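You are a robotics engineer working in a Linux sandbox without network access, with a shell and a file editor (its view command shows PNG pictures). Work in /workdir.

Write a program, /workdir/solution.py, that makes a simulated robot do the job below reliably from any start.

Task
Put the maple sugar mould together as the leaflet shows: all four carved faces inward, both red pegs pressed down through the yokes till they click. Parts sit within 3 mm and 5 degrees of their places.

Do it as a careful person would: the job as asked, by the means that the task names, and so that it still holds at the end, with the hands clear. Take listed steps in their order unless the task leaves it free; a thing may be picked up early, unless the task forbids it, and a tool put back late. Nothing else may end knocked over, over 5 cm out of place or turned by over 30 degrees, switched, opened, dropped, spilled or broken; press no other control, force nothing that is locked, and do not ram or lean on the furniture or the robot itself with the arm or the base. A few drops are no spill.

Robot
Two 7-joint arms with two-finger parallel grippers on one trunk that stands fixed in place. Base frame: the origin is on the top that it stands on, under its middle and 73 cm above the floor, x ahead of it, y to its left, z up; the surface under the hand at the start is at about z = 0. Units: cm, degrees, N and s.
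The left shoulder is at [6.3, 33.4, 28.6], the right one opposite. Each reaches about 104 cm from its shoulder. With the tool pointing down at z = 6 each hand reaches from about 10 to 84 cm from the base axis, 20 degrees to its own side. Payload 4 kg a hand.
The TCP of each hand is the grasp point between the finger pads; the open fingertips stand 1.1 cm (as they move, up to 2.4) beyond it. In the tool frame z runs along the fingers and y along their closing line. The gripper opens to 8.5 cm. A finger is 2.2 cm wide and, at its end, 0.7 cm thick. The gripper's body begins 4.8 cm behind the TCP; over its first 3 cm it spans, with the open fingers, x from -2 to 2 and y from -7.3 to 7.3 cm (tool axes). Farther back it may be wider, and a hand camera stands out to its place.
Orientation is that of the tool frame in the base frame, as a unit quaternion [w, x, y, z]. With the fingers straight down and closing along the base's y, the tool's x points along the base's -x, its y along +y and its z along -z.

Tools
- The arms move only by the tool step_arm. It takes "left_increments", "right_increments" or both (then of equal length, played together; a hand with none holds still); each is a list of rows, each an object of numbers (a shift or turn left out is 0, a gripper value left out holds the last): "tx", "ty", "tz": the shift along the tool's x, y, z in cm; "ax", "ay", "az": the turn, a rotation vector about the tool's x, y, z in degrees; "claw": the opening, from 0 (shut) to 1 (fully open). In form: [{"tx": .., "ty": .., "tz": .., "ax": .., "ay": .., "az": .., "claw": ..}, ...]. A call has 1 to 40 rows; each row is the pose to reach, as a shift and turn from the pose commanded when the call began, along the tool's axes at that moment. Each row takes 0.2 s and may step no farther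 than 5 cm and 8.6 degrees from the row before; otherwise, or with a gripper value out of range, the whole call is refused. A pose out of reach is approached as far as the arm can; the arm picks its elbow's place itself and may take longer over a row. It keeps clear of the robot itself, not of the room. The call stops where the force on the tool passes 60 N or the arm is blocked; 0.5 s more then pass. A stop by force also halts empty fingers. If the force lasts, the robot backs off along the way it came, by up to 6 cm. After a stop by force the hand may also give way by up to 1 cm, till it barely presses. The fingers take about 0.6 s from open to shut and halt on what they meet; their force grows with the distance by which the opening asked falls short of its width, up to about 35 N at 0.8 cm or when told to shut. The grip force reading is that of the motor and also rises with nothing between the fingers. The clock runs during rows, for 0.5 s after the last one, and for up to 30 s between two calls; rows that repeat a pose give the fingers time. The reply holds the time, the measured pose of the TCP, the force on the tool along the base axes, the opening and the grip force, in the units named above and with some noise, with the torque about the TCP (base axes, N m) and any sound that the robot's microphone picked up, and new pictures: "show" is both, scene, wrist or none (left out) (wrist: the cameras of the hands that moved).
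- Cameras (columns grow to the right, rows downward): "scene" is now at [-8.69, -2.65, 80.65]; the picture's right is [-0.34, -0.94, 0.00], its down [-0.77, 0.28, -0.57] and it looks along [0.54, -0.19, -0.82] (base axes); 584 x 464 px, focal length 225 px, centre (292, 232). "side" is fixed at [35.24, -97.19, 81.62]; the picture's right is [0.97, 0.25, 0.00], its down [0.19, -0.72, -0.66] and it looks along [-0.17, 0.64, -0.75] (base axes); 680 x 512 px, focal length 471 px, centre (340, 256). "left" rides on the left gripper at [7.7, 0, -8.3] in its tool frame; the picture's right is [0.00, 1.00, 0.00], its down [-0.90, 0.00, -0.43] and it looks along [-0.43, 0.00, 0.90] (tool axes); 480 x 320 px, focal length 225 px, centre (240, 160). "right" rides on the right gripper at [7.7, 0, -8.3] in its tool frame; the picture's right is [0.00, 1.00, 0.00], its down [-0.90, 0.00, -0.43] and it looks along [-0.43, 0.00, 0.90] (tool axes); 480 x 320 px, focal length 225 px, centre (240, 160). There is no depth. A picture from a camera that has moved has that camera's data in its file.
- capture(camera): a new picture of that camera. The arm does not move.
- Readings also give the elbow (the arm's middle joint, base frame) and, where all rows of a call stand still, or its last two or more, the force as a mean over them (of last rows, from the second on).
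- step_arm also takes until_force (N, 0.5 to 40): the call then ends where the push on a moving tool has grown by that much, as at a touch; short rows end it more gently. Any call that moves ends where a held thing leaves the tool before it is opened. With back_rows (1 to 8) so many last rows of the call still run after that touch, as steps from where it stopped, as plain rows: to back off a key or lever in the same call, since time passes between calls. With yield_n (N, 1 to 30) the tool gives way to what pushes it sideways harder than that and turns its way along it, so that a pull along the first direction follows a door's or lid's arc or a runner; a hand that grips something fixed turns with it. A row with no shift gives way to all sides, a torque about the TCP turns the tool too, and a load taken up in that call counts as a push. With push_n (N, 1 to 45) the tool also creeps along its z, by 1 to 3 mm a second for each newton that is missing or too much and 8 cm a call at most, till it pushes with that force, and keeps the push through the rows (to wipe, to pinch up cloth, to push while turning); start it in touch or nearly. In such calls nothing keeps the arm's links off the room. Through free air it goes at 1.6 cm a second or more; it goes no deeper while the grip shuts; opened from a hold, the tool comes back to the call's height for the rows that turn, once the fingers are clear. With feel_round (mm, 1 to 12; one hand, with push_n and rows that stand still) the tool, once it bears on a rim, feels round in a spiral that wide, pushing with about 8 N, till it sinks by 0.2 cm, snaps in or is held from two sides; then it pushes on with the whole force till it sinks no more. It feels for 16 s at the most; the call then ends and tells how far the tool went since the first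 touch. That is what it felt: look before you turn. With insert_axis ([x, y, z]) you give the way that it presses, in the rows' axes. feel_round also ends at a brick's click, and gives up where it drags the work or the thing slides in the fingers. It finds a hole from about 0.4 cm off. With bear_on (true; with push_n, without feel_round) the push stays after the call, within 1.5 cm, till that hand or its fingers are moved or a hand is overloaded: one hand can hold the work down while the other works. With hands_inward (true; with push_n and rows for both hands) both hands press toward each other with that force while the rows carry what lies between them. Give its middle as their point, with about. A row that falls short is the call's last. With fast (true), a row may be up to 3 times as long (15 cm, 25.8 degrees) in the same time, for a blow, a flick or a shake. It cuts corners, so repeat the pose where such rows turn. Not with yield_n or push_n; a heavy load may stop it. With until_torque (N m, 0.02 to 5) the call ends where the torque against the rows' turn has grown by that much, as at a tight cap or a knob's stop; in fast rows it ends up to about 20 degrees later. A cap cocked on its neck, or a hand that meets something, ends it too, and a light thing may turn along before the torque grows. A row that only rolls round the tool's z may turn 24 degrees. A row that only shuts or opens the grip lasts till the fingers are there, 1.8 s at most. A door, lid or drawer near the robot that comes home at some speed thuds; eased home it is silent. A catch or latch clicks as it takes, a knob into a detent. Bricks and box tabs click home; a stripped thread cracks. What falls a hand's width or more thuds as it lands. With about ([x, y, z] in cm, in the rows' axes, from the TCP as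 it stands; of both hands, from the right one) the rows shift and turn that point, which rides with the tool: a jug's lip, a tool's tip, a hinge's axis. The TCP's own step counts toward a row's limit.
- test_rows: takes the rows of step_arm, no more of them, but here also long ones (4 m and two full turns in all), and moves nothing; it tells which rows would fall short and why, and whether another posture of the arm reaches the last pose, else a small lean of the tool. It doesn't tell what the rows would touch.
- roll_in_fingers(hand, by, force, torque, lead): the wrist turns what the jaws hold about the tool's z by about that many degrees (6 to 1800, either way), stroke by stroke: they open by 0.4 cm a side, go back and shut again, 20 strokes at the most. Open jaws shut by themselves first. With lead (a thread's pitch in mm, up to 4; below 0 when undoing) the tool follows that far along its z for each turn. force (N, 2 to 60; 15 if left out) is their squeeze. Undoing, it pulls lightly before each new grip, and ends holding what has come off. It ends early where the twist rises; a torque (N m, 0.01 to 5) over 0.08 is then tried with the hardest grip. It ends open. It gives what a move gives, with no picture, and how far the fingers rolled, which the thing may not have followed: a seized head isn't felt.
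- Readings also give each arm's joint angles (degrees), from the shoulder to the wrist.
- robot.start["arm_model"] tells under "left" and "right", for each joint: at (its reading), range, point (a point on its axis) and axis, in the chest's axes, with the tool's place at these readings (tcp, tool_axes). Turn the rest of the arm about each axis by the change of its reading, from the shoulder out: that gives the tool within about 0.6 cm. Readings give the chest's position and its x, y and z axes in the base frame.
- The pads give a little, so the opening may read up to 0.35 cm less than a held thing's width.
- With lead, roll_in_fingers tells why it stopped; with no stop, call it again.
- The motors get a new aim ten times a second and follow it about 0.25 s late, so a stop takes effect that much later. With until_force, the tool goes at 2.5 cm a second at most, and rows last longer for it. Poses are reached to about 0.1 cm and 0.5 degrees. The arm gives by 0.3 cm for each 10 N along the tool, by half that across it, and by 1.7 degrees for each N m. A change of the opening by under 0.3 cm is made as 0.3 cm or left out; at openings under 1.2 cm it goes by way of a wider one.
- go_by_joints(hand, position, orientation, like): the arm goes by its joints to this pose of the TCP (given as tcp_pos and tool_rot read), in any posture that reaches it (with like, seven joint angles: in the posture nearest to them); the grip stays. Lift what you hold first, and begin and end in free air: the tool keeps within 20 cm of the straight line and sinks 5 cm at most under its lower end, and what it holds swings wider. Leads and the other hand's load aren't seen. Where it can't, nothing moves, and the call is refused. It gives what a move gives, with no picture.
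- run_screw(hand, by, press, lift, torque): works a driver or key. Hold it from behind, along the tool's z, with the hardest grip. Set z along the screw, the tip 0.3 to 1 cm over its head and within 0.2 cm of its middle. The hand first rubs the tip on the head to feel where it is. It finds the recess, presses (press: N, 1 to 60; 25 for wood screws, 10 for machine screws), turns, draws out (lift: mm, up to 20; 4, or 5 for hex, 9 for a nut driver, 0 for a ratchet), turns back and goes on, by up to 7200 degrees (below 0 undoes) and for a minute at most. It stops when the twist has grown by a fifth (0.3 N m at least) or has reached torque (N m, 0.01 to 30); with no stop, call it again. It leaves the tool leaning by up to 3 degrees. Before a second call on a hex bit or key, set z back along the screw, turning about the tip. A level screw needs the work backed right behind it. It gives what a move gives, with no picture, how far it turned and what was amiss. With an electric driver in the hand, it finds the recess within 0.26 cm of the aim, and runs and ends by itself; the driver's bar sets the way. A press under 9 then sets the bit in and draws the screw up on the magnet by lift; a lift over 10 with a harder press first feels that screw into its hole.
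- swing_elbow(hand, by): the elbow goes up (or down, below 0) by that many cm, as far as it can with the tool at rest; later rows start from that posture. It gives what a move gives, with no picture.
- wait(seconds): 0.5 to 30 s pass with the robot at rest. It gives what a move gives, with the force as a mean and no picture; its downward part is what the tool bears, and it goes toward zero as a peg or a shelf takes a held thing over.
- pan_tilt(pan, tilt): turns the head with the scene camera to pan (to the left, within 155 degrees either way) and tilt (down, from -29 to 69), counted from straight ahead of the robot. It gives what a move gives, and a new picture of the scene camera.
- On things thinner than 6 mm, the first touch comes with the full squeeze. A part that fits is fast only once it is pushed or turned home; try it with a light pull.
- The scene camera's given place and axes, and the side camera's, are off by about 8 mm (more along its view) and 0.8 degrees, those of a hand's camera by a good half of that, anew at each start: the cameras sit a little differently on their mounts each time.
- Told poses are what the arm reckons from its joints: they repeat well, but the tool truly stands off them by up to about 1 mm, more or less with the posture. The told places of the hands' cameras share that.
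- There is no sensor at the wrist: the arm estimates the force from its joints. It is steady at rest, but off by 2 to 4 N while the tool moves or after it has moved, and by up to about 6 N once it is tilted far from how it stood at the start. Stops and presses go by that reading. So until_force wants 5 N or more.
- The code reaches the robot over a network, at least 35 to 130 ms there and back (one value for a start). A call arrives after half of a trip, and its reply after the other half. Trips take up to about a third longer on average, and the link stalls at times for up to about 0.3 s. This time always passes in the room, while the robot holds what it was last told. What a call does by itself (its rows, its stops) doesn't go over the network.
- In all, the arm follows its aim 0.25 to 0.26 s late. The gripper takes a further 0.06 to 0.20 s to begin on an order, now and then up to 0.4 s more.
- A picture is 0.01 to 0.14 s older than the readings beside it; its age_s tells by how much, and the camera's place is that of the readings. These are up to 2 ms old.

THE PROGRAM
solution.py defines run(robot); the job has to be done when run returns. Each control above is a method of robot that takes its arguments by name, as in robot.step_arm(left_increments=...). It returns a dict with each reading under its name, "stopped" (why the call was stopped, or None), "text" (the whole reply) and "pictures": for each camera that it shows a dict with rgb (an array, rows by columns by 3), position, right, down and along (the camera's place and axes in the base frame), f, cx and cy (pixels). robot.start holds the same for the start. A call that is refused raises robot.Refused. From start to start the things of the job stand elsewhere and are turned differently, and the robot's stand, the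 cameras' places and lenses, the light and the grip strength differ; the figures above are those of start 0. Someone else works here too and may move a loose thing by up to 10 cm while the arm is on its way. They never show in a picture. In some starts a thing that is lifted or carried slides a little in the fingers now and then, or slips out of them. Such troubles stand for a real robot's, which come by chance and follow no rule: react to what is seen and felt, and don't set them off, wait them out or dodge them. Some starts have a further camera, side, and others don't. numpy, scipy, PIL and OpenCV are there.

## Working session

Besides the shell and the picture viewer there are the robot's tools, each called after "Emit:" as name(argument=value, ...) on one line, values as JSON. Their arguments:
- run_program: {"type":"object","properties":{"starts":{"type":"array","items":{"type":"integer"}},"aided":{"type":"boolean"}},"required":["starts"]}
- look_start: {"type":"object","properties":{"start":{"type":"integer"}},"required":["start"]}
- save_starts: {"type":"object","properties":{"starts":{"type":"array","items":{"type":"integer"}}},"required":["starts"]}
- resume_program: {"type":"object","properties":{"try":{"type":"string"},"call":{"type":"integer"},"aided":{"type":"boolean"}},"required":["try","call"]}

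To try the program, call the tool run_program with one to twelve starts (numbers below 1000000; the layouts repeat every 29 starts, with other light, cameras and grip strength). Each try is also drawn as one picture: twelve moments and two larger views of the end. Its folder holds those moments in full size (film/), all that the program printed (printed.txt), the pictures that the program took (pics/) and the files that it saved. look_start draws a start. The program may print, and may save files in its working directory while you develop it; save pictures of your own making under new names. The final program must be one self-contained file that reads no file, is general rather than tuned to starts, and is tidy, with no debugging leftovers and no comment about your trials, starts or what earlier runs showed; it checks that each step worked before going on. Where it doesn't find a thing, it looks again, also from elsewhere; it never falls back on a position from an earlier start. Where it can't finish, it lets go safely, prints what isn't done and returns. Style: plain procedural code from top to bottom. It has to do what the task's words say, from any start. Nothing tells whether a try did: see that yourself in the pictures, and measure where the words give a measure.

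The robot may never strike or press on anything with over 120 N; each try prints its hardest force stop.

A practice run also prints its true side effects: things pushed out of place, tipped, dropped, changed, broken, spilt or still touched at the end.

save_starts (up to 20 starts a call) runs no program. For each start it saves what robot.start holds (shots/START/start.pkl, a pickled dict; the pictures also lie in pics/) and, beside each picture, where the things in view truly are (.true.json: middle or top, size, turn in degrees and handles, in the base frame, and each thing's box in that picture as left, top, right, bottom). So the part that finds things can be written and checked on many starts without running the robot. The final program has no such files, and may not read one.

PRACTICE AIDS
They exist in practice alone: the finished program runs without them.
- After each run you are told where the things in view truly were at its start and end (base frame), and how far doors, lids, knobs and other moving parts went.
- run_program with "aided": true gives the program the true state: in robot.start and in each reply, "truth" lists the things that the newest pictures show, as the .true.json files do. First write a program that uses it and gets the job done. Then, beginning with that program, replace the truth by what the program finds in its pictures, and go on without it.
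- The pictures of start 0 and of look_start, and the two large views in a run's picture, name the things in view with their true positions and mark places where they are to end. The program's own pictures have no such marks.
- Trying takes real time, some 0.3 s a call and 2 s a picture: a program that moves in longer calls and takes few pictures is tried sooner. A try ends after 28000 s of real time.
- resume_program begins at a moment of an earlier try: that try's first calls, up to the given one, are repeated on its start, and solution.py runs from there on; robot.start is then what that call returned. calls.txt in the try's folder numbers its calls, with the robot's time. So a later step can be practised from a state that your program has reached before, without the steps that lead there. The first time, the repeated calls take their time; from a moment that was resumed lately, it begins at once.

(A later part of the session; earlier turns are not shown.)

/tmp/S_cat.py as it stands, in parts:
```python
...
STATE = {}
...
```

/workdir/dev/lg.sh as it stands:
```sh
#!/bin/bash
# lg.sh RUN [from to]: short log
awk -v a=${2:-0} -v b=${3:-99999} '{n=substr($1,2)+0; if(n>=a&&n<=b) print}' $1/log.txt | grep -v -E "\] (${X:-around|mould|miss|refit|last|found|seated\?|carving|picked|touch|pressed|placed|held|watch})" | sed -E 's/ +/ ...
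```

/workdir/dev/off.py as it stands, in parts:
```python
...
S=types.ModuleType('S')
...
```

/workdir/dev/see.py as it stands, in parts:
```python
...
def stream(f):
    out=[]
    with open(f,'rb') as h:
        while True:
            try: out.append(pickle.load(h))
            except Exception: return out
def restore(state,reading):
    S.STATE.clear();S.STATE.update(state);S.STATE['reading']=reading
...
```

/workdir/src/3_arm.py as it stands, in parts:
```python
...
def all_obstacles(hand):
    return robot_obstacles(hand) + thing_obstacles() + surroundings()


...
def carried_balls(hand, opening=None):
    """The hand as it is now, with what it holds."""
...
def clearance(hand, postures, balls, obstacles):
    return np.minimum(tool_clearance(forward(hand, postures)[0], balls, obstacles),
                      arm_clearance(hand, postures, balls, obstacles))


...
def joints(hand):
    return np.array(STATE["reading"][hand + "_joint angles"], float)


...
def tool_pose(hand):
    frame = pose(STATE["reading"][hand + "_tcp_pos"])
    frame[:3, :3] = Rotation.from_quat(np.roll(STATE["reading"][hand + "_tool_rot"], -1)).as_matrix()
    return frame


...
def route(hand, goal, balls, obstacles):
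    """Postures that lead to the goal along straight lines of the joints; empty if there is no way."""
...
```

Emit:
run_program(starts=[2,27,24,0,1,3])

```text
start 2: the program ran to its end; ended at 1052 s after 566 calls; force stops 0; side effects: none; picture: runs/010_start2/film.png
truly, at the start (base frame, cm): mould base middle [17.9, 5.0, 1.1], turned -109.0 degrees; mould side middle [18.5, 34.6, 3.3], turned -84.0 degrees; mould end middle [20.2, -23.6, 3.9], turned -116.0 degrees; notched yoke middle [29.9, -14.4, 1.5], turned 52.0 degrees; mould side middle [24.5, 37.9, 3.3], turned -92.0 degrees; mould end middle [17.8, -35.5, 3.9], turned -94.0 degrees; notched yoke middle [10.3, -21.5, 1.5], turned 132.0 degrees; locking peg middle [30.0, -26.7, 5.3], turned 97.0 degrees; locking peg middle [30.6, -31.7, 5.3], turned 97.0 degrees; plastic tumbler middle [49.0, -38.0, 5.3], turned 90.0 degrees; plastic tumbler middle [46.0, -29.0, 5.3], turned 90.0 degrees; water pitcher middle [46.2, -2.1, 9.5], turned 120.0 degrees; plastic tumbler middle [49.0, -20.0, 5.3], turned 90.0 degrees; peg block middle [30.3, -29.2, 1.6], turned -83.0 degrees; leaflet middle [46.9, 35.7, 13.3], turned -96.0 degrees
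truly, at the end (base frame, cm): mould base middle [17.5, 5.1, 1.1], turned -109.0 degrees; mould side middle [14.3, 6.2, 4.7], turned 71.0 degrees; mould end middle [15.9, 0.3, 6.1], turned 160.0 degrees; notched yoke middle [15.1, -2.0, 7.5], turned 71.0 degrees; mould side middle [20.8, 3.9, 4.7], turned -109.0 degrees; mould end middle [19.3, 9.7, 6.1], turned -20.0 degrees; notched yoke middle [20.0, 12.1, 7.5], turned 71.0 degrees; locking peg middle [15.1, -2.1, 6.1], turned 71.0 degrees; locking peg middle [20.0, 12.1, 6.1], turned 38.0 degrees; leaflet middle [46.9, 35.7, 13.3], turned -96.0 degrees; plastic tumbler middle [49.0, -38.0, 5.3], turned 90.0 degrees; peg block middle [30.3, -29.2, 1.6], turned -83.0 degrees; plastic tumbler middle [46.0, -29.0, 5.3], turned 90.0 degrees; cubby 12 door middle [42.9, 92.1, 37.8], turned to 0.0 degrees (shut 0.0, open 95.0)
truly, parts that move: cubby 11 door turns from 0 (shut) to 95 (open) degrees: 0 at the start, 0 to 0 on the way, 0 at the end; cubby 12 door turns from 0 (shut) to 95 (open) degrees: 0 at the start, 0 to 0 on the way, 0 at the end
Done. 2

start 27: the program ran to its end; ended at 1155 s after 611 calls; force stops 0; side effects: none; picture: runs/010_start27/film.png
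truly, at the start (base frame, cm): mould base middle [14.0, -17.9, 1.1], turned -4.0 degrees; mould side middle [14.6, 1.2, 3.3], turned -97.0 degrees; mould end middle [29.4, -44.4, 3.9], turned -83.0 degrees; notched yoke middle [29.2, -30.3, 1.5], turned 6.0 degrees; mould side middle [27.3, 1.2, 3.3], turned -119.0 degrees; mould end middle [19.0, -54.6, 3.9], turned -110.0 degrees; notched yoke middle [17.1, -38.8, 1.5], turned -18.0 degrees; locking peg middle [36.1, -54.9, 5.3], turned 85.0 degrees; locking peg middle [35.7, -59.9, 5.3], turned 85.0 degrees; plastic tumbler middle [49.0, -58.0, 5.3], turned 90.0 degrees; plastic tumbler middle [46.0, -49.0, 5.3], turned 90.0 degrees; plastic tumbler middle [49.0, -40.0, 5.3], turned 90.0 degrees; peg block middle [35.9, -57.4, 1.6], turned -95.0 degrees; leaflet middle [51.3, 15.3, 13.3], turned -90.0 degrees; water pitcher middle [46.2, -22.1, 9.5], turned 120.0 degrees
truly, at the end (base frame, cm): mould base middle [13.5, -17.7, 1.1], turned -4.0 degrees; mould side middle [13.3, -21.0, 4.7], turned 176.0 degrees; mould end middle [18.5, -18.0, 6.1], turned -94.0 degrees; notched yoke middle [6.0, -17.0, 7.5], turned -4.0 degrees; mould side middle [13.8, -14.2, 4.7], turned -4.0 degrees; mould end middle [8.5, -17.2, 6.1], turned 86.0 degrees; notched yoke middle [21.0, -18.2, 7.5], turned -4.0 degrees; locking peg middle [6.0, -17.0, 6.1], turned -64.0 degrees; locking peg middle [21.0, -18.2, 6.1], turned 176.0 degrees; cubby 12 door middle [42.9, 72.1, 37.8], turned to 0.0 degrees (shut 0.0, open 95.0); cubby 11 door middle [12.9, 72.1, 37.8], turned to 0.0 degrees (shut 0.0, open 95.0); plastic tumbler middle [46.0, -49.0, 5.3], turned 90.0 degrees; peg block middle [35.9, -57.4, 1.6], turned -95.0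 degrees; plastic tumbler middle [49.0, -58.0, 5.3], turned 90.0 degrees; plastic tumbler middle [49.0, -40.0, 5.3], turned 90.0 degrees; cubby 8 door middle [42.9, 72.1, 67.8], turned to 0.0 degrees (shut 0.0, open 95.0)
truly, parts that move: cubby 12 door turns from 0 (shut) to 95 (open) degrees: 0 at the start, 0 to 0 on the way, 0 at the end; cubby 11 door turns from 0 (shut) to 95 (open) degrees: 0 at the start, 0 to 0 on the way, 0 at the end; cubby 8 door turns from 0 (shut) to 95 (open) degrees: 0 at the start, 0 to 0 on the way, 0 at the end; cubby 7 door turns from 0 (shut) to 95 (open) degrees: 0 at the start, 0 to 0 on the way, 0 at the end
Done. 3

start 24: the program ran to its end; ended at 1924 s after 618 calls; force stops 0; side effects: none; picture: runs/010_start24/film.png
truly, at the start (base frame, cm): mould base middle [18.8, -4.3, 1.1], turned 91.0 degrees; mould side middle [22.4, 32.3, 3.3], turned -125.0 degrees; mould end middle [33.5, -21.4, 3.9], turned -121.0 degrees; notched yoke middle [29.3, -51.9, 1.5], turned -34.0 degrees; mould side middle [31.1, 24.6, 3.3], turned -90.0 degrees; mould end middle [27.1, -37.0, 3.9], turned -57.0 degrees; notched yoke middle [7.1, -15.6, 1.5], turned 27.0 degrees; locking peg middle [37.5, -37.9, 5.3], turned 80.0 degrees; locking peg middle [36.7, -42.8, 5.3], turned 80.0 degrees; water pitcher middle [51.2, -7.1, 9.5], turned 120.0 degrees; plastic tumbler middle [51.0, -34.0, 5.3], turned 90.0 degrees; peg block middle [37.1, -40.3, 1.6], turned -100.0 degrees; plastic tumbler middle [54.0, -43.0, 5.3], turned 90.0 degrees; plastic tumbler middle [54.0, -25.0, 5.3], turned 90.0 degrees; leaflet middle [51.6, 28.1, 13.3], turned -98.0 degrees
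truly, at the end (base frame, cm): mould base middle [18.8, -4.2, 1.1], turned 90.0 degrees; mould side middle [15.4, -4.3, 4.7], turned 90.0 degrees; mould end middle [18.9, -9.3, 6.1], turned -180.0 degrees; notched yoke middle [27.7, -24.7, 1.0], turned -149.0 degrees; mould side middle [22.2, -4.2, 4.7], turned -90.0 degrees; mould end middle [18.8, 0.7, 6.1], turned 0.0 degrees; notched yoke middle [18.8, 3.2, 7.5], turned 91.0 degrees; locking peg middle [37.5, -37.9, 5.3], turned 80.0 degrees; locking peg middle [36.7, -42.8, 5.3], turned 80.0 degrees; peg block middle [37.1, -40.3, 1.6], turned -100.0 degrees; plastic tumbler middle [54.0, -43.0, 5.3], turned 90.0 degrees; cubby 11 door middle [17.9, 87.1, 37.8], turned to 0.0 degrees (shut 0.0, open 95.0); plastic tumbler middle [51.0, -34.0, 5.3], turned 90.0 degrees; leaflet middle [51.6, 28.1, 13.3], turned -98.0 degrees; cubby 12 door middle [47.9, 87.1, 37.8], turned to 0.0 degrees (shut 0.0, open 95.0)
truly, parts that move: cubby 12 door turns from 0 (shut) to 95 (open) degrees: 0 at the start, 0 to 0 on the way, 0 at the end; cubby 11 door turns from 0 (shut) to 95 (open) degrees: 0 at the start, 0 to 0 on the way, 0 at the end
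Not done. 8

start 0: the program ran to its end; ended at 781 s after 361 calls; force stops 0; side effects: none; picture: runs/010_start0/film.png
truly, at the start (base frame, cm): mould base middle [14.7, -8.2, 1.1], turned 91.0 degrees; mould side middle [28.0, 20.1, 3.3], turned -97.0 degrees; mould end middle [17.8, -39.2, 3.9], turned -125.0 degrees; notched yoke middle [40.9, -65.6, 1.5], turned -73.0 degrees; mould side middle [34.7, 16.8, 3.3], turned -79.0 degrees; mould end middle [26.5, -40.6, 3.9], turned -89.0 degrees; notched yoke middle [33.3, -27.0, 1.5], turned 26.0 degrees; locking peg middle [36.0, -49.4, 5.3], turned 99.0 degrees; locking peg middle [36.7, -54.3, 5.3], turned 99.0 degrees; plastic tumbler middle [51.0, -44.0, 5.3], turned 90.0 degrees; water pitcher middle [51.2, -17.1, 9.5], turned 120.0 degrees; plastic tumbler middle [54.0, -53.0, 5.3], turned 90.0 degrees; plastic tumbler middle [54.0, -35.0, 5.3], turned 90.0 degrees; peg block middle [36.4, -51.8, 1.6], turned -81.0 degrees; leaflet middle [51.2, 18.9, 13.3], turned -98.0 degrees
truly, at the end (base frame, cm): mould base middle [14.7, -8.0, 1.1], turned 91.0 degrees; mould side middle [18.1, -8.0, 4.7], turned -89.0 degrees; mould end middle [14.8, -13.0, 6.1], turned -179.0 degrees; notched yoke middle [14.6, -0.5, 7.5], turned -89.0 degrees; mould side middle [11.3, -8.1, 4.7], turned 91.0 degrees; mould end middle [14.6, -3.0, 6.1], turned 1.0 degrees; notched yoke middle [14.8, -15.5, 7.5], turned 91.0 degrees; locking peg middle [14.6, -0.5, 6.1], turned -89.0 degrees; locking peg middle [14.8, -15.4, 6.1], turned -91.0 degrees; cubby 12 door middle [47.9, 77.1, 37.8], turned to 0.0 degrees (shut 0.0, open 95.0); peg block middle [36.4, -51.8, 1.6], turned -81.0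 degrees; plastic tumbler middle [51.0, -44.0, 5.3], turned 90.0 degrees; plastic tumbler middle [54.0, -53.0, 5.3], turned 90.0 degrees; plastic tumbler middle [54.0, -35.0, 5.3], turned 90.0 degrees
truly, parts that move: cubby 12 door turns from 0 (shut) to 95 (open) degrees: 0 at the start, 0 to 0 on the way, 0 at the end; cubby 11 door turns from 0 (shut) to 95 (open) degrees: 0 at the start, 0 to 0 on the way, 0 at the end
Done. 0

start 1: the program ran to its end; ended at 537 s after 249 calls; force stops 0; side effects: none; picture: runs/010_start1/film.png
truly, at the start (base frame, cm): mould base middle [22.1, 14.3, 1.1], turned -32.0 degrees; mould side middle [20.3, 36.8, 3.3], turned -80.0 degrees; mould end middle [10.6, -3.0, 3.9], turned -63.0 degrees; notched yoke middle [3.0, -21.8, 1.5], turned 74.0 degrees; mould side middle [32.4, 44.7, 3.3], turned -88.0 degrees; mould end middle [24.3, -24.9, 3.9], turned -97.0 degrees; notched yoke middle [19.5, -39.7, 1.5], turned 93.0 degrees; locking peg middle [33.3, -27.5, 5.3], turned 84.0 degrees; locking peg middle [32.8, -32.5, 5.3], turned 84.0 degrees; water pitcher middle [46.2, 7.9, 9.5], turned 120.0 degrees; plastic tumbler middle [49.0, -28.0, 5.3], turned 90.0 degrees; plastic tumbler middle [46.0, -19.0, 5.3], turned 90.0 degrees; plastic tumbler middle [49.0, -10.0, 5.3], turned 90.0 degrees; peg block middle [33.0, -30.0, 1.6], turned -96.0 degrees; leaflet middle [49.7, 43.9, 13.3], turned -95.0 degrees
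truly, at the end (base frame, cm): mould base middle [22.2, 14.4, 1.1], turned -32.0 degrees; mould side middle [24.0, 17.2, 4.7], turned -32.0 degrees; mould end middle [26.4, 11.7, 6.1], turned -122.0 degrees; notched yoke middle [28.5, 10.3, 7.5], turned 147.0 degrees; mould side middle [20.3, 11.5, 4.7], turned 148.0 degrees; mould end middle [17.9, 17.0, 6.1], turned 57.0 degrees; notched yoke middle [19.5, -39.7, 1.5], turned 93.0 degrees; locking peg middle [33.3, -27.5, 5.3], turned 84.0 degrees; locking peg middle [32.8, -32.5, 5.3], turned 84.0 degrees; water pitcher middle [46.2, 7.9, 9.5], turned 120.0 degrees; plastic tumbler middle [49.0, -10.0, 5.3], turned 90.0 degrees; plastic tumbler middle [46.0, -19.0, 5.3], turned 90.0 degrees; peg block middle [33.0, -30.0, 1.6], turned -96.0 degrees; leaflet middle [49.7, 43.9, 13.3], turned -95.0 degrees; plastic tumbler middle [49.0, -28.0, 5.3], turned 90.0 degrees
Not done. 8

start 3: the program ran to its end; ended at 1328 s after 527 calls; force stops 0; side effects: none; picture: runs/010_start3/film.png
truly, at the start (base frame, cm): mould base middle [19.5, -17.8, 1.1], turned 157.0 degrees; mould side middle [26.2, 10.1, 3.3], turned -71.0 degrees; mould end middle [30.4, -33.4, 3.9], turned -65.0 degrees; notched yoke middle [15.3, -53.6, 1.5], turned -84.0 degrees; mould side middle [35.8, 18.6, 3.3], turned -102.0 degrees; mould end middle [17.9, -38.6, 3.9], turned -115.0 degrees; notched yoke middle [30.1, -50.9, 1.5], turned -20.0 degrees; locking peg middle [37.5, -48.2, 5.3], turned 92.0 degrees; locking peg middle [37.7, -53.2, 5.3], turned 92.0 degrees; plastic tumbler middle [54.0, -53.0, 5.3], turned 90.0 degrees; water pitcher middle [51.2, -17.1, 9.5], turned 120.0 degrees; plastic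 tumbler middle [51.0, -44.0, 5.3], turned 90.0 degrees; peg block middle [37.6, -50.7, 1.6], turned -88.0 degrees; plastic tumbler middle [54.0, -35.0, 5.3], turned 90.0 degrees; leaflet middle [51.2, 20.1, 13.3], turned -86.0 degrees
truly, at the end (base frame, cm): mould base middle [19.7, -17.9, 1.1], turned 158.0 degrees; mould side middle [21.0, -14.8, 4.7], turned -22.0 degrees; mould end middle [15.1, -16.0, 6.1], turned 68.0 degrees; notched yoke middle [12.8, -15.1, 7.5], turned -22.0 degrees; mould side middle [18.4, -21.1, 4.7], turned 158.0 degrees; mould end middle [24.3, -19.9, 6.1], turned -112.0 degrees; notched yoke middle [26.6, -20.8, 7.5], turned 158.0 degrees; locking peg middle [26.5, -20.8, 6.1], turned -21.0 degrees; locking peg middle [12.8, -15.0, 6.1], turned -50.0 degrees; cubby 11 door middle [17.9, 77.1, 37.8], turned to 0.0 degrees (shut 0.0, open 95.0); cubby 12 door middle [47.9, 77.1, 37.8], turned to 0.0 degrees (shut 0.0, open 95.0); peg block middle [37.6, -50.7, 1.6], turned -88.0 degrees; plastic tumbler middle [51.0, -44.0, 5.3], turned 90.0 degrees; plastic tumbler middle [54.0, -53.0, 5.3], turned 90.0 degrees; plastic tumbler middle [54.0, -35.0, 5.3], turned 90.0 degrees; cubby 7 door middle [17.9, 77.1, 67.8], turned to 0.0 degrees (shut 0.0, open 95.0)
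truly, parts that move: cubby 12 door turns from 0 (shut) to 95 (open) degrees: 0 at the start, 0 to 0 on the way, 0 at the end; cubby 11 door turns from 0 (shut) to 95 (open) degrees: 0 at the start, 0 to 0 on the way, 0 at the end; cubby 7 door turns from 0 (shut) to 95 (open) degrees: 0 at the start, 0 to 0 on the way, 0 at the end
Done. 2
```

```bash
cd /workdir && for s in 2 27 24 1 3; do echo == $s; X="around|mould|miss|refit|last|found|seated|carving|picked|touch|pressed|placed|held|watch|down 0|SOUND heard: snap" W=125 dev/lg.sh runs/010_start$s | grep -v -E "STOP row [0-9]+ \((left|right) hand\)$"; done
```

```text
== 2
[78 240s] SLID [-0.014 0.021 0.139 -0.032 0.348 0.008] 0.918 0.918 307.400 1
[120 301s] down 1 [0.029 0.005 0.849 0.195 0.652 0.246] [0.7 0.9 2.3]
[127 307s] down 2 [ 0.104 -0.005 0.883 0.205 0.629 -0.163] [0.5 1.5 2.1]
[134 314s] down 3 [-0.103 0.029 0.817 0.143 0.664 -0.019] [ 1.1 1.3 -0.2]
[141 320s] down 4 [ 0.016 0.036 0.848 0.207 0.495 -0.052] [0. 1.8 3.5]
[148 326s] down 5 [-0.053 -0.046 0.802 0.19 0.509 -0.043] [1.1 3.2 2.2]
[155 332s] down 6 [ 0.112 0.04 0.816 0.032 0.342 -0.073] [0.1 3.1 2.5]
[162 338s] down 7 [-0.138 -0.056 0.736 -0.102 0.588 0.035] [-0.2 1.9 1.1]
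[169 345s] down 8 [ 0.1 -0.045 0.791 -0.159 0.094 -0.095] [-1.5 1.4 3.1]
[176 352s] down 9 [-0.177 0.023 0.685 -0.186 0.621 0.007] [ 0.4 2.6 -0.3]
[178 353s] FAILED
[197 374s] down 1 [-0.146 0.012 0.734 0.334 0.252 0.026] [-0.3 1.5 0.8]
[204 380s] down 2 [ 0.098 -0.019 0.792 0.047 0.117 -0.213] [-0.3 0.6 2.6]
[211 387s] down 3 [-0.144 -0.013 0.713 -0.061 0.455 0.225] [0.8 0.9 0.1]
[218 393s] down 4 [-0.156 0.026 0.691 -0.027 0.304 -0.041] [-0.9 1.5 0.1]
[225 400s] down 5 [-0.04 0.002 0.726 -0.027 -0.198 -0.121] [-0.1 1.8 1.4]
[232 406s] down 6 [ 0.133 0.027 0.81 -0.019 -0.155 0.008] [-0.8 2.4 0.2]
[240 414s] down 7 [-0.055 -0.058 0.295 0.275 0.048 0.072] [-0.2 3.5 9.9]
[247 420s] down 8 [ 0.033 -0.063 0.924 -0.045 -0.315 0.017] [-0.9 1.6 -0.6]
[255 427s] down 9 [-0.052 -0.002 0.289 0.017 -0.012 -0.008] [-0.1 2.5 1. ]
[257 429s] FAILED
[260 431s] plan side right 28.934 [ 3.474 0.023 6.156 173.936 -0.085 -46.32 ] stage [ 32. -48. 0. 0. 0. -30.]
[266 450s] SLID [ 0.408 0.025 0.432 -0.032 3.364 0.072] 0.791 0.244 245.300 85
[268 460s] put down 0.003
[324 569s] SLID [ 0.247 0.012 -0.099 -0.015 -1.137 0.048] 0.718 0.718 142.000 85
[358 636s] SLID [ 0.484 0.009 0.062 -0.003 -0.292 0.013] 0.937 0.937 89.800 1
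[369 648s] SLID [ 0.329 -0.001 2.052 0.001 -12.66 0.003] 0.695 0.298 100.000 85
[372 653s] SLID [ 0.216 0.006 -0.786 -0.005 12.725 0.004] 0.674 0.243 93.000 85
[375 655s] SLID [-1.022 0.01 -1.03 -0.005 -0.012 0.009] 0.834 0.551 104.700 85
[380 664s] down 1 [ 0.087 0.069 0.043 -0.067 0.062 0.566] [1.2 1.1 2. ]
[414 720s] SLID [ 0.158 -0.002 0.009 0.003 0.497 0.004] 0.913 0.913 102.900 1
[425 729s] down 1 [-0.03 0.002 0.023 0.305 0.232 0.797] [-2.1 0.6 5. ]
[448 772s] SLID [ 0.098 -0.002 0.369 0.007 -1.567 0.019] 0.848 0.848 112.900 1
[478 827s] SLID [ 0.027 -0.001 -0.211 0.001 0.296 -0. ] 0.917 0.917 68.600 1
[484 830s] SLID [ 0.303 0. -0.042 -0.001 -2.352 -0. ] 0.856 0.856 65.300 1
[534 946s] down 1 [-0.014 0.022 0.221 0.038 -0.1 0.143] [0.1 0.8 1.4]
[566 1052s] cpu 124.811
== 27
[117 291s] SLID [ 0.011 -0.027 -0.027 0.035 2.15 -0.07 ] 0.768 0.768 285.000 1
[125 297s] down 1 [-0.039 -0.016 0.077 -0.533 -0.117 -0.133] [0.6 1.1 0.8]
[147 350s] SLID [ 0.293 -0.015 -0.286 0.006 -1.331 -0.059] 0.853 0.741 117.300 85
[183 416s] SLID [ 0.094 -0.01 -0.164 0.017 0.338 -0.054] 0.858 0.858 163.000 1
[194 428s] SLID [ 0.126 0.001 0.127 0. -2.572 -0.013] 0.739 0.739 52.000 85
[252 545s] SLID [ 0.34 -0.008 -0.414 -0. 0.161 0.05 ] 0.850 0.850 187.000 1
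[263 554s] SLID [ 0.146 -0. 0.052 -0.002 -4.177 0.023] 0.936 0.936 175.000 1
[273 560s] down 1 [-0.072 -0.057 1.058 -0.312 -0.366 -0.041] [-1.5 -0.1 0.8]
[284 569s] down 2 [-0.067 0.002 0.625 -0.123 -0.012 -0.078] [-0.6 -1.7 -1.4]
[295 577s] down 3 [-0.15 0.016 0.568 -0.024 -0.27 -0.127] [-0.5 0.1 0.7]
[305 584s] down 4 [-0.12 0.149 1.013 0.044 0.026 -0.093] [-1.3 0. 0.9]
[315 592s] down 5 [-0.114 -0.11 1.023 -0.014 0.037 -0.101] [-2.2 0.9 -1.9]
[326 600s] down 6 [-0.059 0.035 0.605 -0.038 -0.26 -0.474] [-1.7 0.4 0.6]
[336 608s] down 7 [-0.142 -0.132 1.015 -0.103 0.189 -0.54 ] [0.1 0.2 0.6]
[347 616s] down 8 [-0.061 -0.01 0.594 0.14 -0.363 -0.287] [-0.5 0. 0.6]
[353 620s] SLID [ 0.022 -0.002 -0.181 -0. -0.256 0.018] 0.909 0.909 181.000 1
[357 624s] down 9 [-0.121 0.124 1.029 -0.223 -0.455 -0.445] [ 0.2 -0.1 -0.6]
[360 625s] FAILED
[363 628s] plan yoke right 39.186 [ -6.163 0.017 2.675 -0.09 139.136 -0.034] stage [ 26. 0. 0. -0. -0. -90.]
[368 650s] put down 0.144
[388 695s] DOUBT base 0.265 256.000
[388 695s] FAILED
[416 738s] down 1 [ 0.002 -0.022 1.054 -0.019 0.116 -0.309] [0.1 0.7 0.6]
[419 740s] SLID [ 0.179 -0.014 0.027 0.006 -1.329 0.036] 0.737 0.587 221.000 85
[426 746s] down 2 [ 0.088 -0.076 1.106 -0.124 0.378 -0.106] [ 0.3 -0.1 2.2]
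[436 755s] down 3 [-0.059 0.061 1.084 0.426 0.594 -0.571] [1.5 1.4 0.8]
[446 766s] SLID [-0.196 -0.004 -0.092 0.001 0.116 0.008] 0.715 0.715 218.000 85
[446 766s] down 4 [-0.009 0.105 1.082 -0.033 0.294 -0.252] [0.6 1.6 0.7]
[457 777s] down 5 [ 0.001 -0.2 0.125 -0.22 0.523 -0.134] [-0.5 0.9 3.6]
[462 782s] NO PLAN yoke
[462 782s] FAILED
[525 972s] SLID [ 0.201 0.002 -0.357 -0.002 -0.033 0.001] 0.933 0.933 70.000 1
[567 1056s] SLID [ 0.139 0.001 -0.373 -0. 0.391 0. ] 0.933 0.933 70.000 1
[611 1155s] cpu 161.297
== 24
[137 363s] SLID [ 0.08 -0.008 -0.22 0.011 0.57 0.002] 0.741 0.741 140.000 85
[170 416s] SLID [ 0.073 0.01 -0.162 -0.009 1.04 0.019] 0.897 0.897 101.500 1
[181 429s] SLID [-0.539 -0.001 1.55 -0. -9.74 -0.004] 0.657 0.748 81.000 85
[187 436s] SLID [ 0.521 0.006 -0.63 -0.002 9.244 -0.009] 0.737 0.192 110.200 85
[192 446s] down 1 [ 0.101 -0.039 -0.182 0.051 0.008 0.054] [-0.4 1.8 0.4]
[242 540s] STOP go_by_joints stopped (right hand): the held thing left the tool; the commanded pose is now the measured one
[242 540s] FAILED
[306 754s] NO PLAN yoke
[306 754s] FAILED
[358 945s] NO PLAN yoke
[358 945s] FAILED
[410 1136s] NO PLAN yoke
[410 1136s] FAILED
[462 1327s] NO PLAN yoke
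[462 1327s] FAILED
[514 1517s] NO PLAN yoke
[514 1517s] FAILED
[564 1710s] NO PLAN yoke
[564 1710s] FAILED
[616 1901s] NO PLAN yoke
[616 1901s] FAILED
[618 1924s] cpu 180.289
== 1
[116 302s] SLID [ 0.231 0.014 0.6 -0.015 0.183 0.02 ] 0.883 0.484 241.000 85
[142 348s] SLID [ 0.231 0.012 -0.044 -0.007 -1.452 0.001] 0.858 0.858 98.500 1
[172 407s] SLID [ 0.662 0.017 0.228 -0.01 -2.79 0.025] 0.884 0.648 102.600 85
[183 420s] SLID [-0.454 0. 1.307 -0. -8.672 -0.003] 0.693 0.067 96.000 85
[186 424s] SLID [ 0.362 0.009 -0.819 -0.005 9.854 0.004] 0.806 0.197 94.600 85
[194 435s] down 1 [-0.076 0.03 -0.216 0.235 -0.104 -0.372] [-2. 0.1 -2.3]
[234 499s] FAILED
[236 504s] FAILED
[238 509s] FAILED
[240 515s] FAILED
[242 520s] FAILED
[244 524s] FAILED
[246 529s] FAILED
[248 534s] FAILED
[249 537s] cpu 96.567
== 3
[100 279s] SLID [ 0.011 -0.009 0.248 0.006 -0.588 -0.006] 0.827 0.827 462.100 1
[172 405s] SLID [-0.064 -0.001 0.132 -0. 1.82 -0.006] 0.790 0.790 48.000 1
[194 479s] SLID [-0.056 -0.006 -0.378 0.003 -2.151 -0.024] 0.794 0.794 138.200 1
[200 483s] SLID [-0.088 -0.002 0.443 0.001 2.376 -0.016] 0.696 0.696 100.700 85
[217 528s] FAILED
[303 782s] down 1 [-0.077 0.052 0.076 0.055 -0.136 0.238] [-1.1 -1.5 -0.9]
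[325 821s] SLID [ 0.066 -0.008 -0.252 -0.001 -0.024 -0.031] 0.910 0.910 141.500 1
[359 880s] SLID [-0.019 -0.002 -0.265 0.001 -0.218 0. ] 0.932 0.932 68.000 1
[373 898s] SLID [-0.152 -0.001 -0.07 0.001 1.941 0. ] 0.774 0.774 68.000 1
[376 900s] SLID [ 0.054 -0. 0.336 0. -0.579 0. ] 0.747 0.747 63.500 85
[381 911s] down 1 [-0.055 -0.111 0.141 0.252 0.017 0.029] [ 0.9 -1. -0.1]
[412 980s] SLID [ 0.323 -0.001 -0.155 0.001 -1.39 -0.001] 0.893 0.893 70.000 1
[415 982s] SLID [-0.21 -0.001 -0.084 0.001 1.512 -0.001] 0.904 0.904 68.000 1
[418 983s] SLID [ 0.109 -0.002 0.849 0.001 0.895 -0.001] 0.902 0.732 69.500 85
[443 1041s] FAILED
[527 1328s] cpu 137.862
```

```bash
cd /workdir && X=zzz W=170 dev/lg.sh runs/010_start2 90 128; python3 dev/see.py runs/010_start2 100 108 113 120 -s 1.6
```

```text
[91 251s] seated? side [-0.055 -0.07 0.051 -0.516 0.206 0.031] 0.917 0.921 580.200
[91 251s] plan side right 101.490 [ 3.449 0. 6.071 173.867 -0. -46.587] mould [14.621 6.142 1.388 -0.059 0.021 70.771]
[96 263s] refit side [ 0.144 -0.059 0. 0. 0.001 0.11 ] 0.980 246.700
[96 263s] around [('side', (0.98), 246)]
[98 268s] refit side [-0.055 -0.018 0. 0. 0.001 0.017] 0.926 270.100
[100 270s] refit side [-0.016 0.016 -0. 0.001 0.001 0.006] 0.794 234.200
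[101 271s] picked [ 0.07 -0.04 0.044 -0.081 -0.112 0.08 ] 1.480
[105 284s] watch 7 142.443
[106 284s] mould [((0.88), 95), ((0.9), 403), ((0.51), 131)] [-0.03 0.007 0.007 0.038 0.068 -0.006]
[106 284s] miss [ 0.021 -0.088 -8.654 -0.053 -0.144 0.144]
[108 290s] mould [((0.85), 110), ((0.79), 339), ((0.57), 131)] [-0.015 0.013 -0.006 -0.023 0.069 0.018]
[108 290s] miss [ 0.085 0.04 -0.581 0.323 0.149 0.218]
[110 291s] mould [((0.88), 118), ((0.84), 311), ((0.55), 131)] [-0.01 0.008 0.007 -0.015 0.149 0.064]
[110 291s] miss [-0.067 0.027 -0.464 0.04 0.036 -0.215]
[111 292s] last [ 0.086 0.016 0.026 0.04 0.036 -0.215]
[112 295s] STOP row 10 (right hand)
[113 295s] mould [((0.85), 120), ((0.73), 269), ((0.51), 131)] [-0.015 0.013 0.022 -0.023 0.006 0.056]
[113 295s] down 0 [-0.024 -0.011 0.85 0.187 0.767 0.205] [-1.3 2.1 -0.2]
[115 297s] mould [((0.93), 113), ((0.83), 342), ((0.54), 131)] [-0.005 0.011 0.013 -0.014 0.037 0.045]
[115 297s] miss [-0. -0.001 -0.693 0.322 0.43 -0.118]
[117 298s] mould [((0.86), 121), ((0.81), 312), ((0.52), 131)] [-0.007 0.017 0.011 -0.021 0.045 -0.008]
[117 298s] miss [ 0.094 -0.023 -0.395 -0.102 0.057 0.236]
[118 299s] last [-0.049 0.016 0.011 -0.144 0.151 -0.18 ]
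[119 301s] STOP row 9 (right hand)
[120 301s] mould [((0.86), 120), ((0.74), 268), ((0.56), 127)] [-0.02 0.011 0.018 -0.024 0.022 0.066]
[120 301s] down 1 [0.029 0.005 0.849 0.195 0.652 0.246] [0.7 0.9 2.3]
[122 303s] mould [((0.93), 120), ((0.85), 349), ((0.56), 131)] [-0.007 0.018 0.016 -0.01 0.036 -0.008]
[122 303s] miss [ 0.008 0.032 -0.766 0.289 0.518 0.21 ]
[124 304s] mould [((0.92), 117), ((0.82), 304), ((0.55), 131)] [-0.015 0.011 0.001 -0.008 -0.048 0.047]
[124 304s] miss [ 0.037 -0.051 -0.349 -0.096 0.154 -0.274]
[125 305s] last [-0.047 0.014 -0.076 -0.162 0.201 -0.16 ]
[126 307s] STOP row 10 (right hand)
[127 307s] mould [((0.87), 115), ((0.76), 270), ((0.59), 124)] [-0.032 0.016 0.009 -0.023 -0.044 0.032]
[127 307s] down 2 [ 0.104 -0.005 0.883 0.205 0.629 -0.163] [0.5 1.5 2.1]
```

View /tmp/a.png

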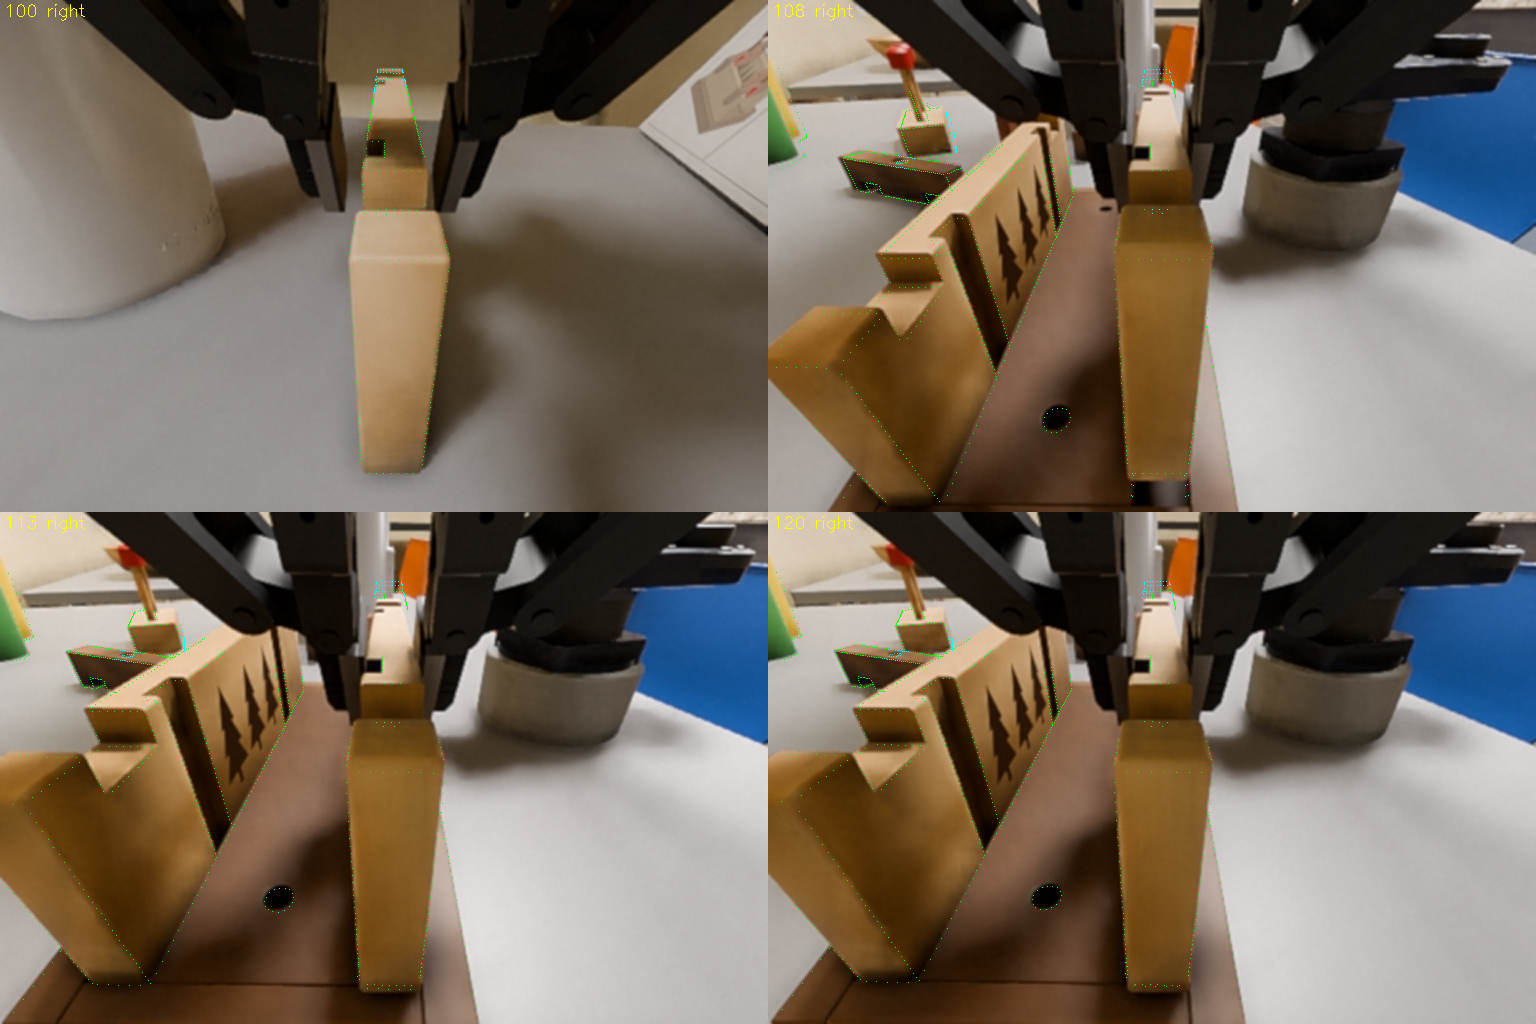

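```bash
cd /workdir && X="around|found" W=170 dev/lg.sh runs/010_start27 236 284; python3 dev/see.py runs/010_start27 246 252 283 284 -s 1.6
```

```text
[238 517s] refit yoke [ 0.31 0.057 -0. 0. 0. 0.128] 0.862 178.300
[240 521s] refit yoke [ 0.12 0.011 0.001 -0. -0.002 0.212] 0.921 171.800
[242 523s] refit yoke [ 0.252 -0.026 0.001 -0. 0.001 -0.03 ] 0.845 55.500
[243 525s] picked [-0.193 0.066 0.139 0.181 0.056 -0.027] 2.000
[247 538s] watch 5 124.351
[252 545s] SLID [ 0.34 -0.008 -0.414 -0. 0.161 0.05 ] 0.850 0.850 187.000 1
[252 545s] mould [((0.51), 393), ((0.8), 339), ((0.82), 396), ((0.67), 112), ((0.74), 129), ((0.81), 207), ((0.83), 203)] [-0.003 -0.009 0.004 -0. 0.036 0.059]
[252 545s] miss [ 0.384 -0.038 -3.876 -0.177 -0.515 -0.452]
[255 547s] held [ 0.014 -0.008 0.001 0.003 0.036 0.036] 0.931 0.931 186.000 1
[255 547s] mould [((0.47), 365), ((0.64), 298), ((0.8), 260), ((0.51), 45), ((0.64), 132), ((0.88), 131), ((0.9), 202)] [ 0.002 -0.009 0.008 0.002 0.012 0.039]
[255 547s] miss [-0.055 0.07 -0.662 -0.079 0.146 0.366]
[258 548s] held [-0.01 -0.003 0.005 0.002 0.091 0.017] 0.915 0.915 186.000 1
[258 548s] mould [((0.5), 358), ((0.74), 265), ((0.8), 252), ((0.55), 44), ((0.65), 136), ((0.84), 124), ((0.89), 202)] [-0.003 -0.006 0.011 0.001 0.022 0.021]
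[258 548s] miss [ 0.006 -0.022 -0.427 -0.083 -0.016 -0.064]
[259 549s] last [-0.001 -0.022 -0.054 -0.089 0.134 -0.066]
[261 554s] STOP row 3 (right hand)
[263 554s] SLID [ 0.146 -0. 0.052 -0.002 -4.177 0.023] 0.936 0.936 175.000 1
[263 554s] mould [((0.45), 353), ((0.85), 172), ((0.86), 242), ((0.69), 75), ((0.65), 150), ((0.83), 140), ((0.87), 261)] [-0.034 0.006 -0.034 0.009 0.055 0.025]
[263 554s] down 0 [-0.128 0.04 0.847 0.279 -4.36 0.053] [ 1.1 -1. 1.5]
[266 555s] held [-0.014 -0.006 -0.106 0.001 0.06 0.028] 0.877 0.877 186.000 1
[266 555s] mould [((0.45), 364), ((0.7), 296), ((0.86), 319), ((0.51), 47), ((0.64), 132), ((0.78), 130), ((0.85), 270)] [-0.021 -0.016 -0.059 0.001 0.097 0.058]
[266 555s] miss [-0.227 -0.01 -1.118 0.202 3.884 -0.214]
[269 557s] held [ 0.001 -0.003 -0.117 -0.001 0.001 0.028] 0.930 0.930 183.000 1
[269 557s] mould [((0.45), 365), ((0.81), 249), ((0.84), 306), ((0.63), 57), ((0.69), 125), ((0.81), 120), ((0.9), 267)] [-0.02 -0.013 -0.065 0.003 0.084 0.058]
[269 557s] miss [ 0.01 0.009 -0.387 -0.252 -0.127 0.334]
[270 558s] last [-0.036 0.089 -0.027 0.264 0.254 -0.158]
[271 560s] STOP row 9 (right hand)
[273 560s] held [ 0.019 -0.002 -0.067 -0.002 -0.072 0.027] 0.935 0.935 174.000 1
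[273 560s] mould [((0.47), 358), ((0.67), 213), ((0.86), 246), ((0.67), 68), ((0.56), 130), ((0.71), 111), ((0.89), 258)] [-0.01 -0.004 -0.061 0.004 0.06 0.049]
[273 560s] down 1 [-0.072 -0.057 1.058 -0.312 -0.366 -0.041] [-1.5 -0.1 0.8]
[276 562s] held [ 0.016 -0.008 -0.093 0. -0.039 0.043] 0.935 0.935 185.000 1
[276 562s] mould [((0.5), 371), ((0.72), 281), ((0.85), 324), ((0.5), 39), ((0.68), 126), ((0.82), 127), ((0.89), 270)] [-0.019 -0.013 -0.057 0. 0.064 0.061]
[276 562s] miss [ 0.02 0.071 -0.79 0.303 0.299 -0.073]
[279 564s] held [ 0.012 -0.002 -0.096 -0.002 -0.078 0.026] 0.926 0.926 183.000 1
[279 564s] mould [((0.48), 362), ((0.66), 233), ((0.85), 306), ((0.64), 57), ((0.54), 118), ((0.73), 113), ((0.91), 268)] [-0.025 -0.01 -0.055 0.005 0.079 0.064]
[279 564s] miss [ 0.032 -0.032 -0.392 -0.255 -0.128 -0.065]
[280 565s] last [-0.027 -0.018 -0.029 -0.074 -0.15 -0.087]
[282 569s] STOP row 3 (right hand)
[284 569s] held [ 0.022 -0.002 -0.061 -0. -0.04 0.017] 0.906 0.906 164.000 1
[284 569s] mould [((0.48), 357), ((0.69), 217), ((0.86), 244), ((0.69), 74), ((0.58), 156), ((0.78), 93), ((0.89), 249)] [-0.006 -0.004 -0.061 0.01 0.01 0.06 ]
[284 569s] down 2 [-0.067 0.002 0.625 -0.123 -0.012 -0.078] [-0.6 -1.7 -1.4]
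```

View /tmp/a.png

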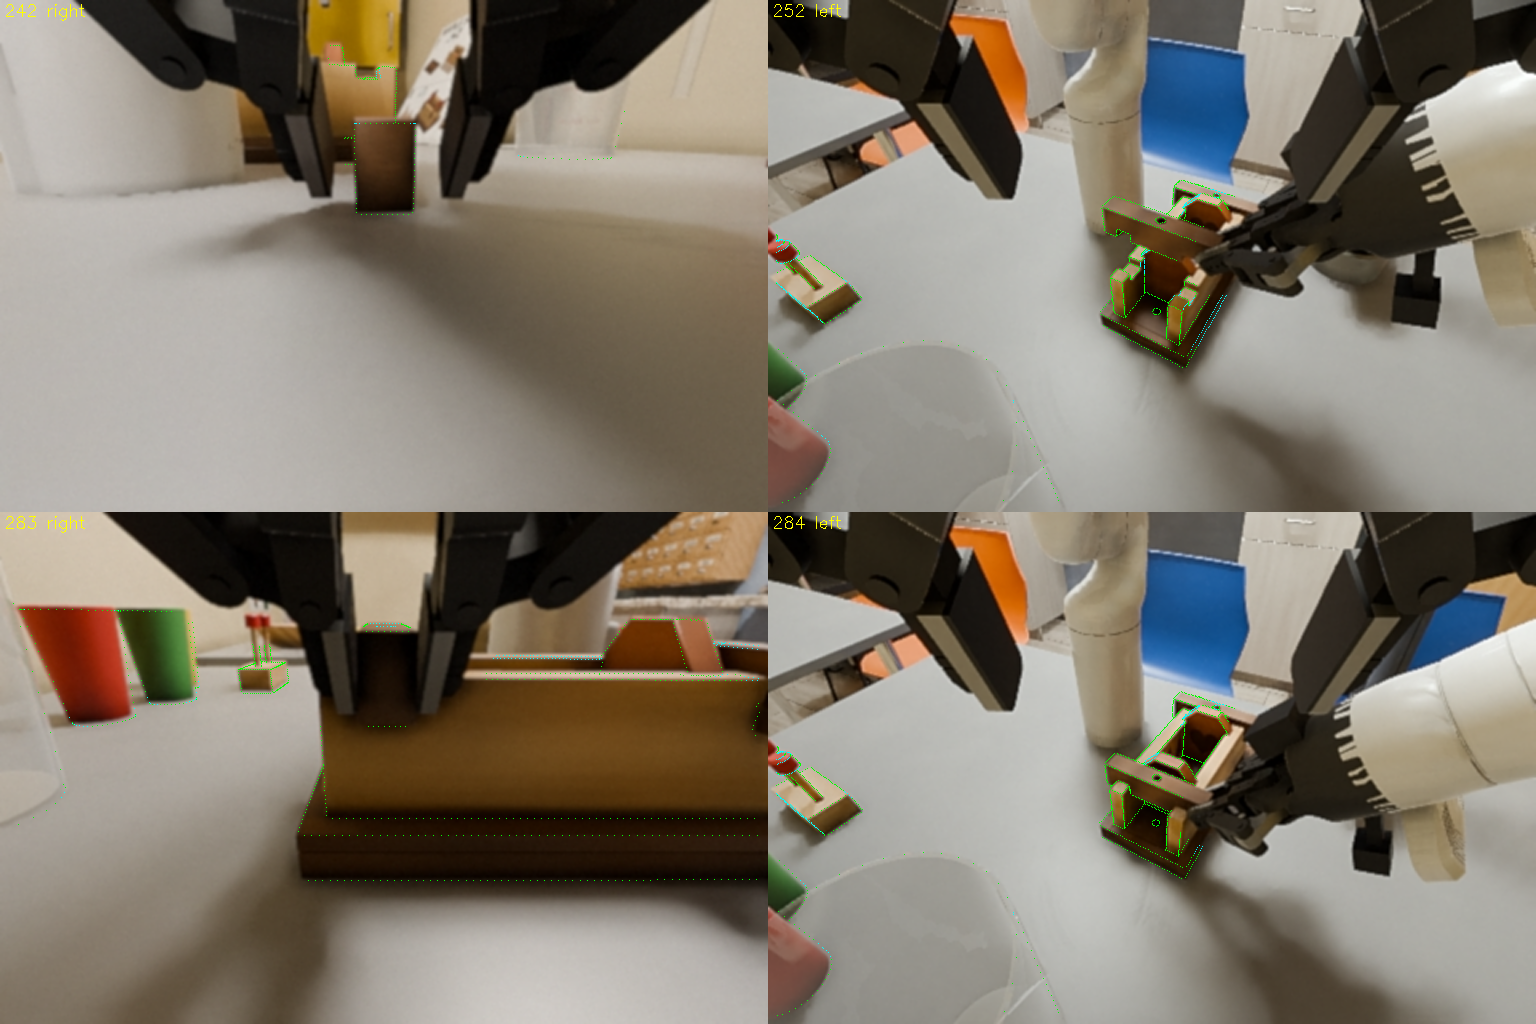

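```bash
cd /workdir && X="around|mould|miss" W=200 dev/lg.sh runs/010_start24 300 306 | tail -8;  X="around|miss" W=170 dev/lg.sh runs/010_start3 204 217; X="around|miss" W=170 dev/lg.sh runs/010_start3 425 443;  X="around|miss" W=170 dev/lg.sh runs/010_start1 226 238; python3 - <<'EOF'
import sys; sys.path.insert(0,'dev')
from see import *
P=stream('runs/010_start1/pics.pkl');ST=stream('runs/010_start1/states.pkl')
p=P[-1];restore(ST[p[0]],p[3])
for h in S.HANDS:
    ob=S.all_obstacles(h); b=S.carried_balls(h)
    print(p[0],h,S.joints(h),S.tool_pose(h)[:3,3],S.clearance(h,[S.joints(h),S.STATE['park'][h]],b,ob),S.route(h,S.STATE['park'][h],b,ob))
EOF
```

```text
[306 754s] found side []
[306 754s] found block [((0.89), 1232, [37.0, -40.4, 0.0, -0.0, -0.0, -99.8])]
[306 754s] found end []
[306 754s] found yoke [((0.88), 848, [42.6, 15.8, 0.0, -0.0, 0.0, -98.4])]
[306 754s] found peg [ 37.445 -37.87 9.342] [ 37.45 -37.924 0.616 -0.017 -0.013 -99.828] 0.000
[306 754s] found peg [ 36.616 -42.839 9.323] [ 36.597 -42.851 0.617 -0.017 -0.013 -99.828] 0.000
[306 754s] NO PLAN yoke
[306 754s] FAILED
[205 489s] held [ 0. -0.001 0.092 -0.001 0.755 -0.002] 0.862 0.862 53.000 1
[205 489s] mould [((0.69), 410), ((0.89), 456), ((0.75), 406), ((0.64), 199), ((0.63), 114), ((0.88), 145)] [ 0.105 -0.006 -0.008 0. -0.032 -0.087]
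[205 489s] down 0 [ 0.064 -0.034 -0.067 0.063 0.245 0.012] [0.7 1.7 3. ]
[210 493s] seated? end [-0.023 -0.02 0.066 0.034 0.018 -0.484] 0.836 0.796 249.200
[210 493s] seated? end [ 0.041 -0.24 0.062 -1.68 0.148 -0.154] 0.765 0.738 224.800
[210 493s] seated? yoke [ 0.027 -0.041 -0.006 -0.604 -0.71 0.128] 0.837 0.863 309.000
[210 493s] plan yoke right 86.249 [ -4.736 0. 4.429 0. 165. 0. ] mould [ 12.701 -14.978 5.973 -0.076 -0.055 -112.569]
[215 524s] refit yoke [-0.038 -0.124 -0. -0. 0.001 -0.187] 0.951 173.900
[217 528s] refit yoke [ 0.022 0.025 0. -0. 0. 0.238] 0.018 177.300
[217 528s] FAILED
[428 1000s] seated? end [-0.109 0.136 -0.01 0.524 0.041 1.172] 0.815 0.856 155.800
[428 1000s] seated? end [ 0.081 -0.032 -0.062 0.091 0.309 0.141] 0.841 0.884 189.100
[436 1024s] STOP row 12 (left hand)
[436 1024s] touch 0.910 [1.4 1.9 0.5]
[437 1029s] STOP row 24 (left hand)
[437 1029s] pressed 0.940 [0.2 2.3 1.7] False ['right_elbow', "left joints allow a turn about the tool's z of", 'chest position', 'chest axes', 'stopped in row 24 (left h
[439 1032s] STOP row 8 (left hand)
[439 1032s] touch 0.920 [1.2 1.5 0. ]
[441 1039s] STOP row 24 (left hand)
[441 1039s] pressed 0.930 [1. 2. 3.] False ['right_elbow', "left joints allow a turn about the tool's z of", 'chest position', 'chest axes', 'stopped in row 24 (left hand
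[443 1041s] FAILED
[228 491s] held [ 0.158 0.005 -0.06 0.001 -0.861 -0.018] 0.542 0.542 197.000 85
[228 491s] mould [((0.58), 427), ((0.86), 247), ((0.69), 286), ((0.8), 107), ((0.86), 70), ((0.47), 235)] [ 0.059 0.027 -0.064 -0.002 -0.219 -0.105]
[228 491s] down 0 [ 0.047 0.052 0.068 -0.08 0.498 -0.789] [-1. 1.9 1.4]
[233 496s] seated? end [-0.303 0.001 0.069 0.363 1.347 0.75 ] 0.802 0.809 192.500
[233 496s] seated? end [ 0.067 0.003 0.004 0.236 0.578 -0.682] 0.884 0.859 99.600
[233 496s] seated? yoke [-0.024 -0.004 0.037 0.533 1.183 -0.322] 0.731 0.756 415.400
[233 496s] plan yoke right 72.445 [ -5.886 0. 3.129 0. 165. 0. ] mould [ 15.862 18.407 5.98 0.066 -0.062 -122.415]
[234 499s] FAILED
[235 501s] plan yoke right 101.624 [ -5.886 0. 3.129 -178.46 0. -23.495] mould [ 15.862 18.407 5.98 0.066 -0.062 -122.415]
[236 504s] FAILED
[237 506s] plan yoke right 106.614 [ -4.736 0. 4.429 0. 165. 0. ] mould [ 15.862 18.407 5.98 0.066 -0.062 -122.415]
[238 509s] FAILED
233 left [ 54.   16.1  -0.3 119.7   0.3  44.2  68.8] [25.56  5.75 15.54] [0.854 7.32 ] []
233 right [ 43.1  45.3  -2.1  51.7 -13.3  96.8 -47.4] [39.2   9.97 25.34] [2.906 7.319] [array([ 22.792,  19.211, -10.685,  82.726,  -7.61 , 101.75 , -85.078]), array([ -35.475,   -2.291,    0.15 ,  100.888,   -0.   ,   81.408, -129.393])]
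```

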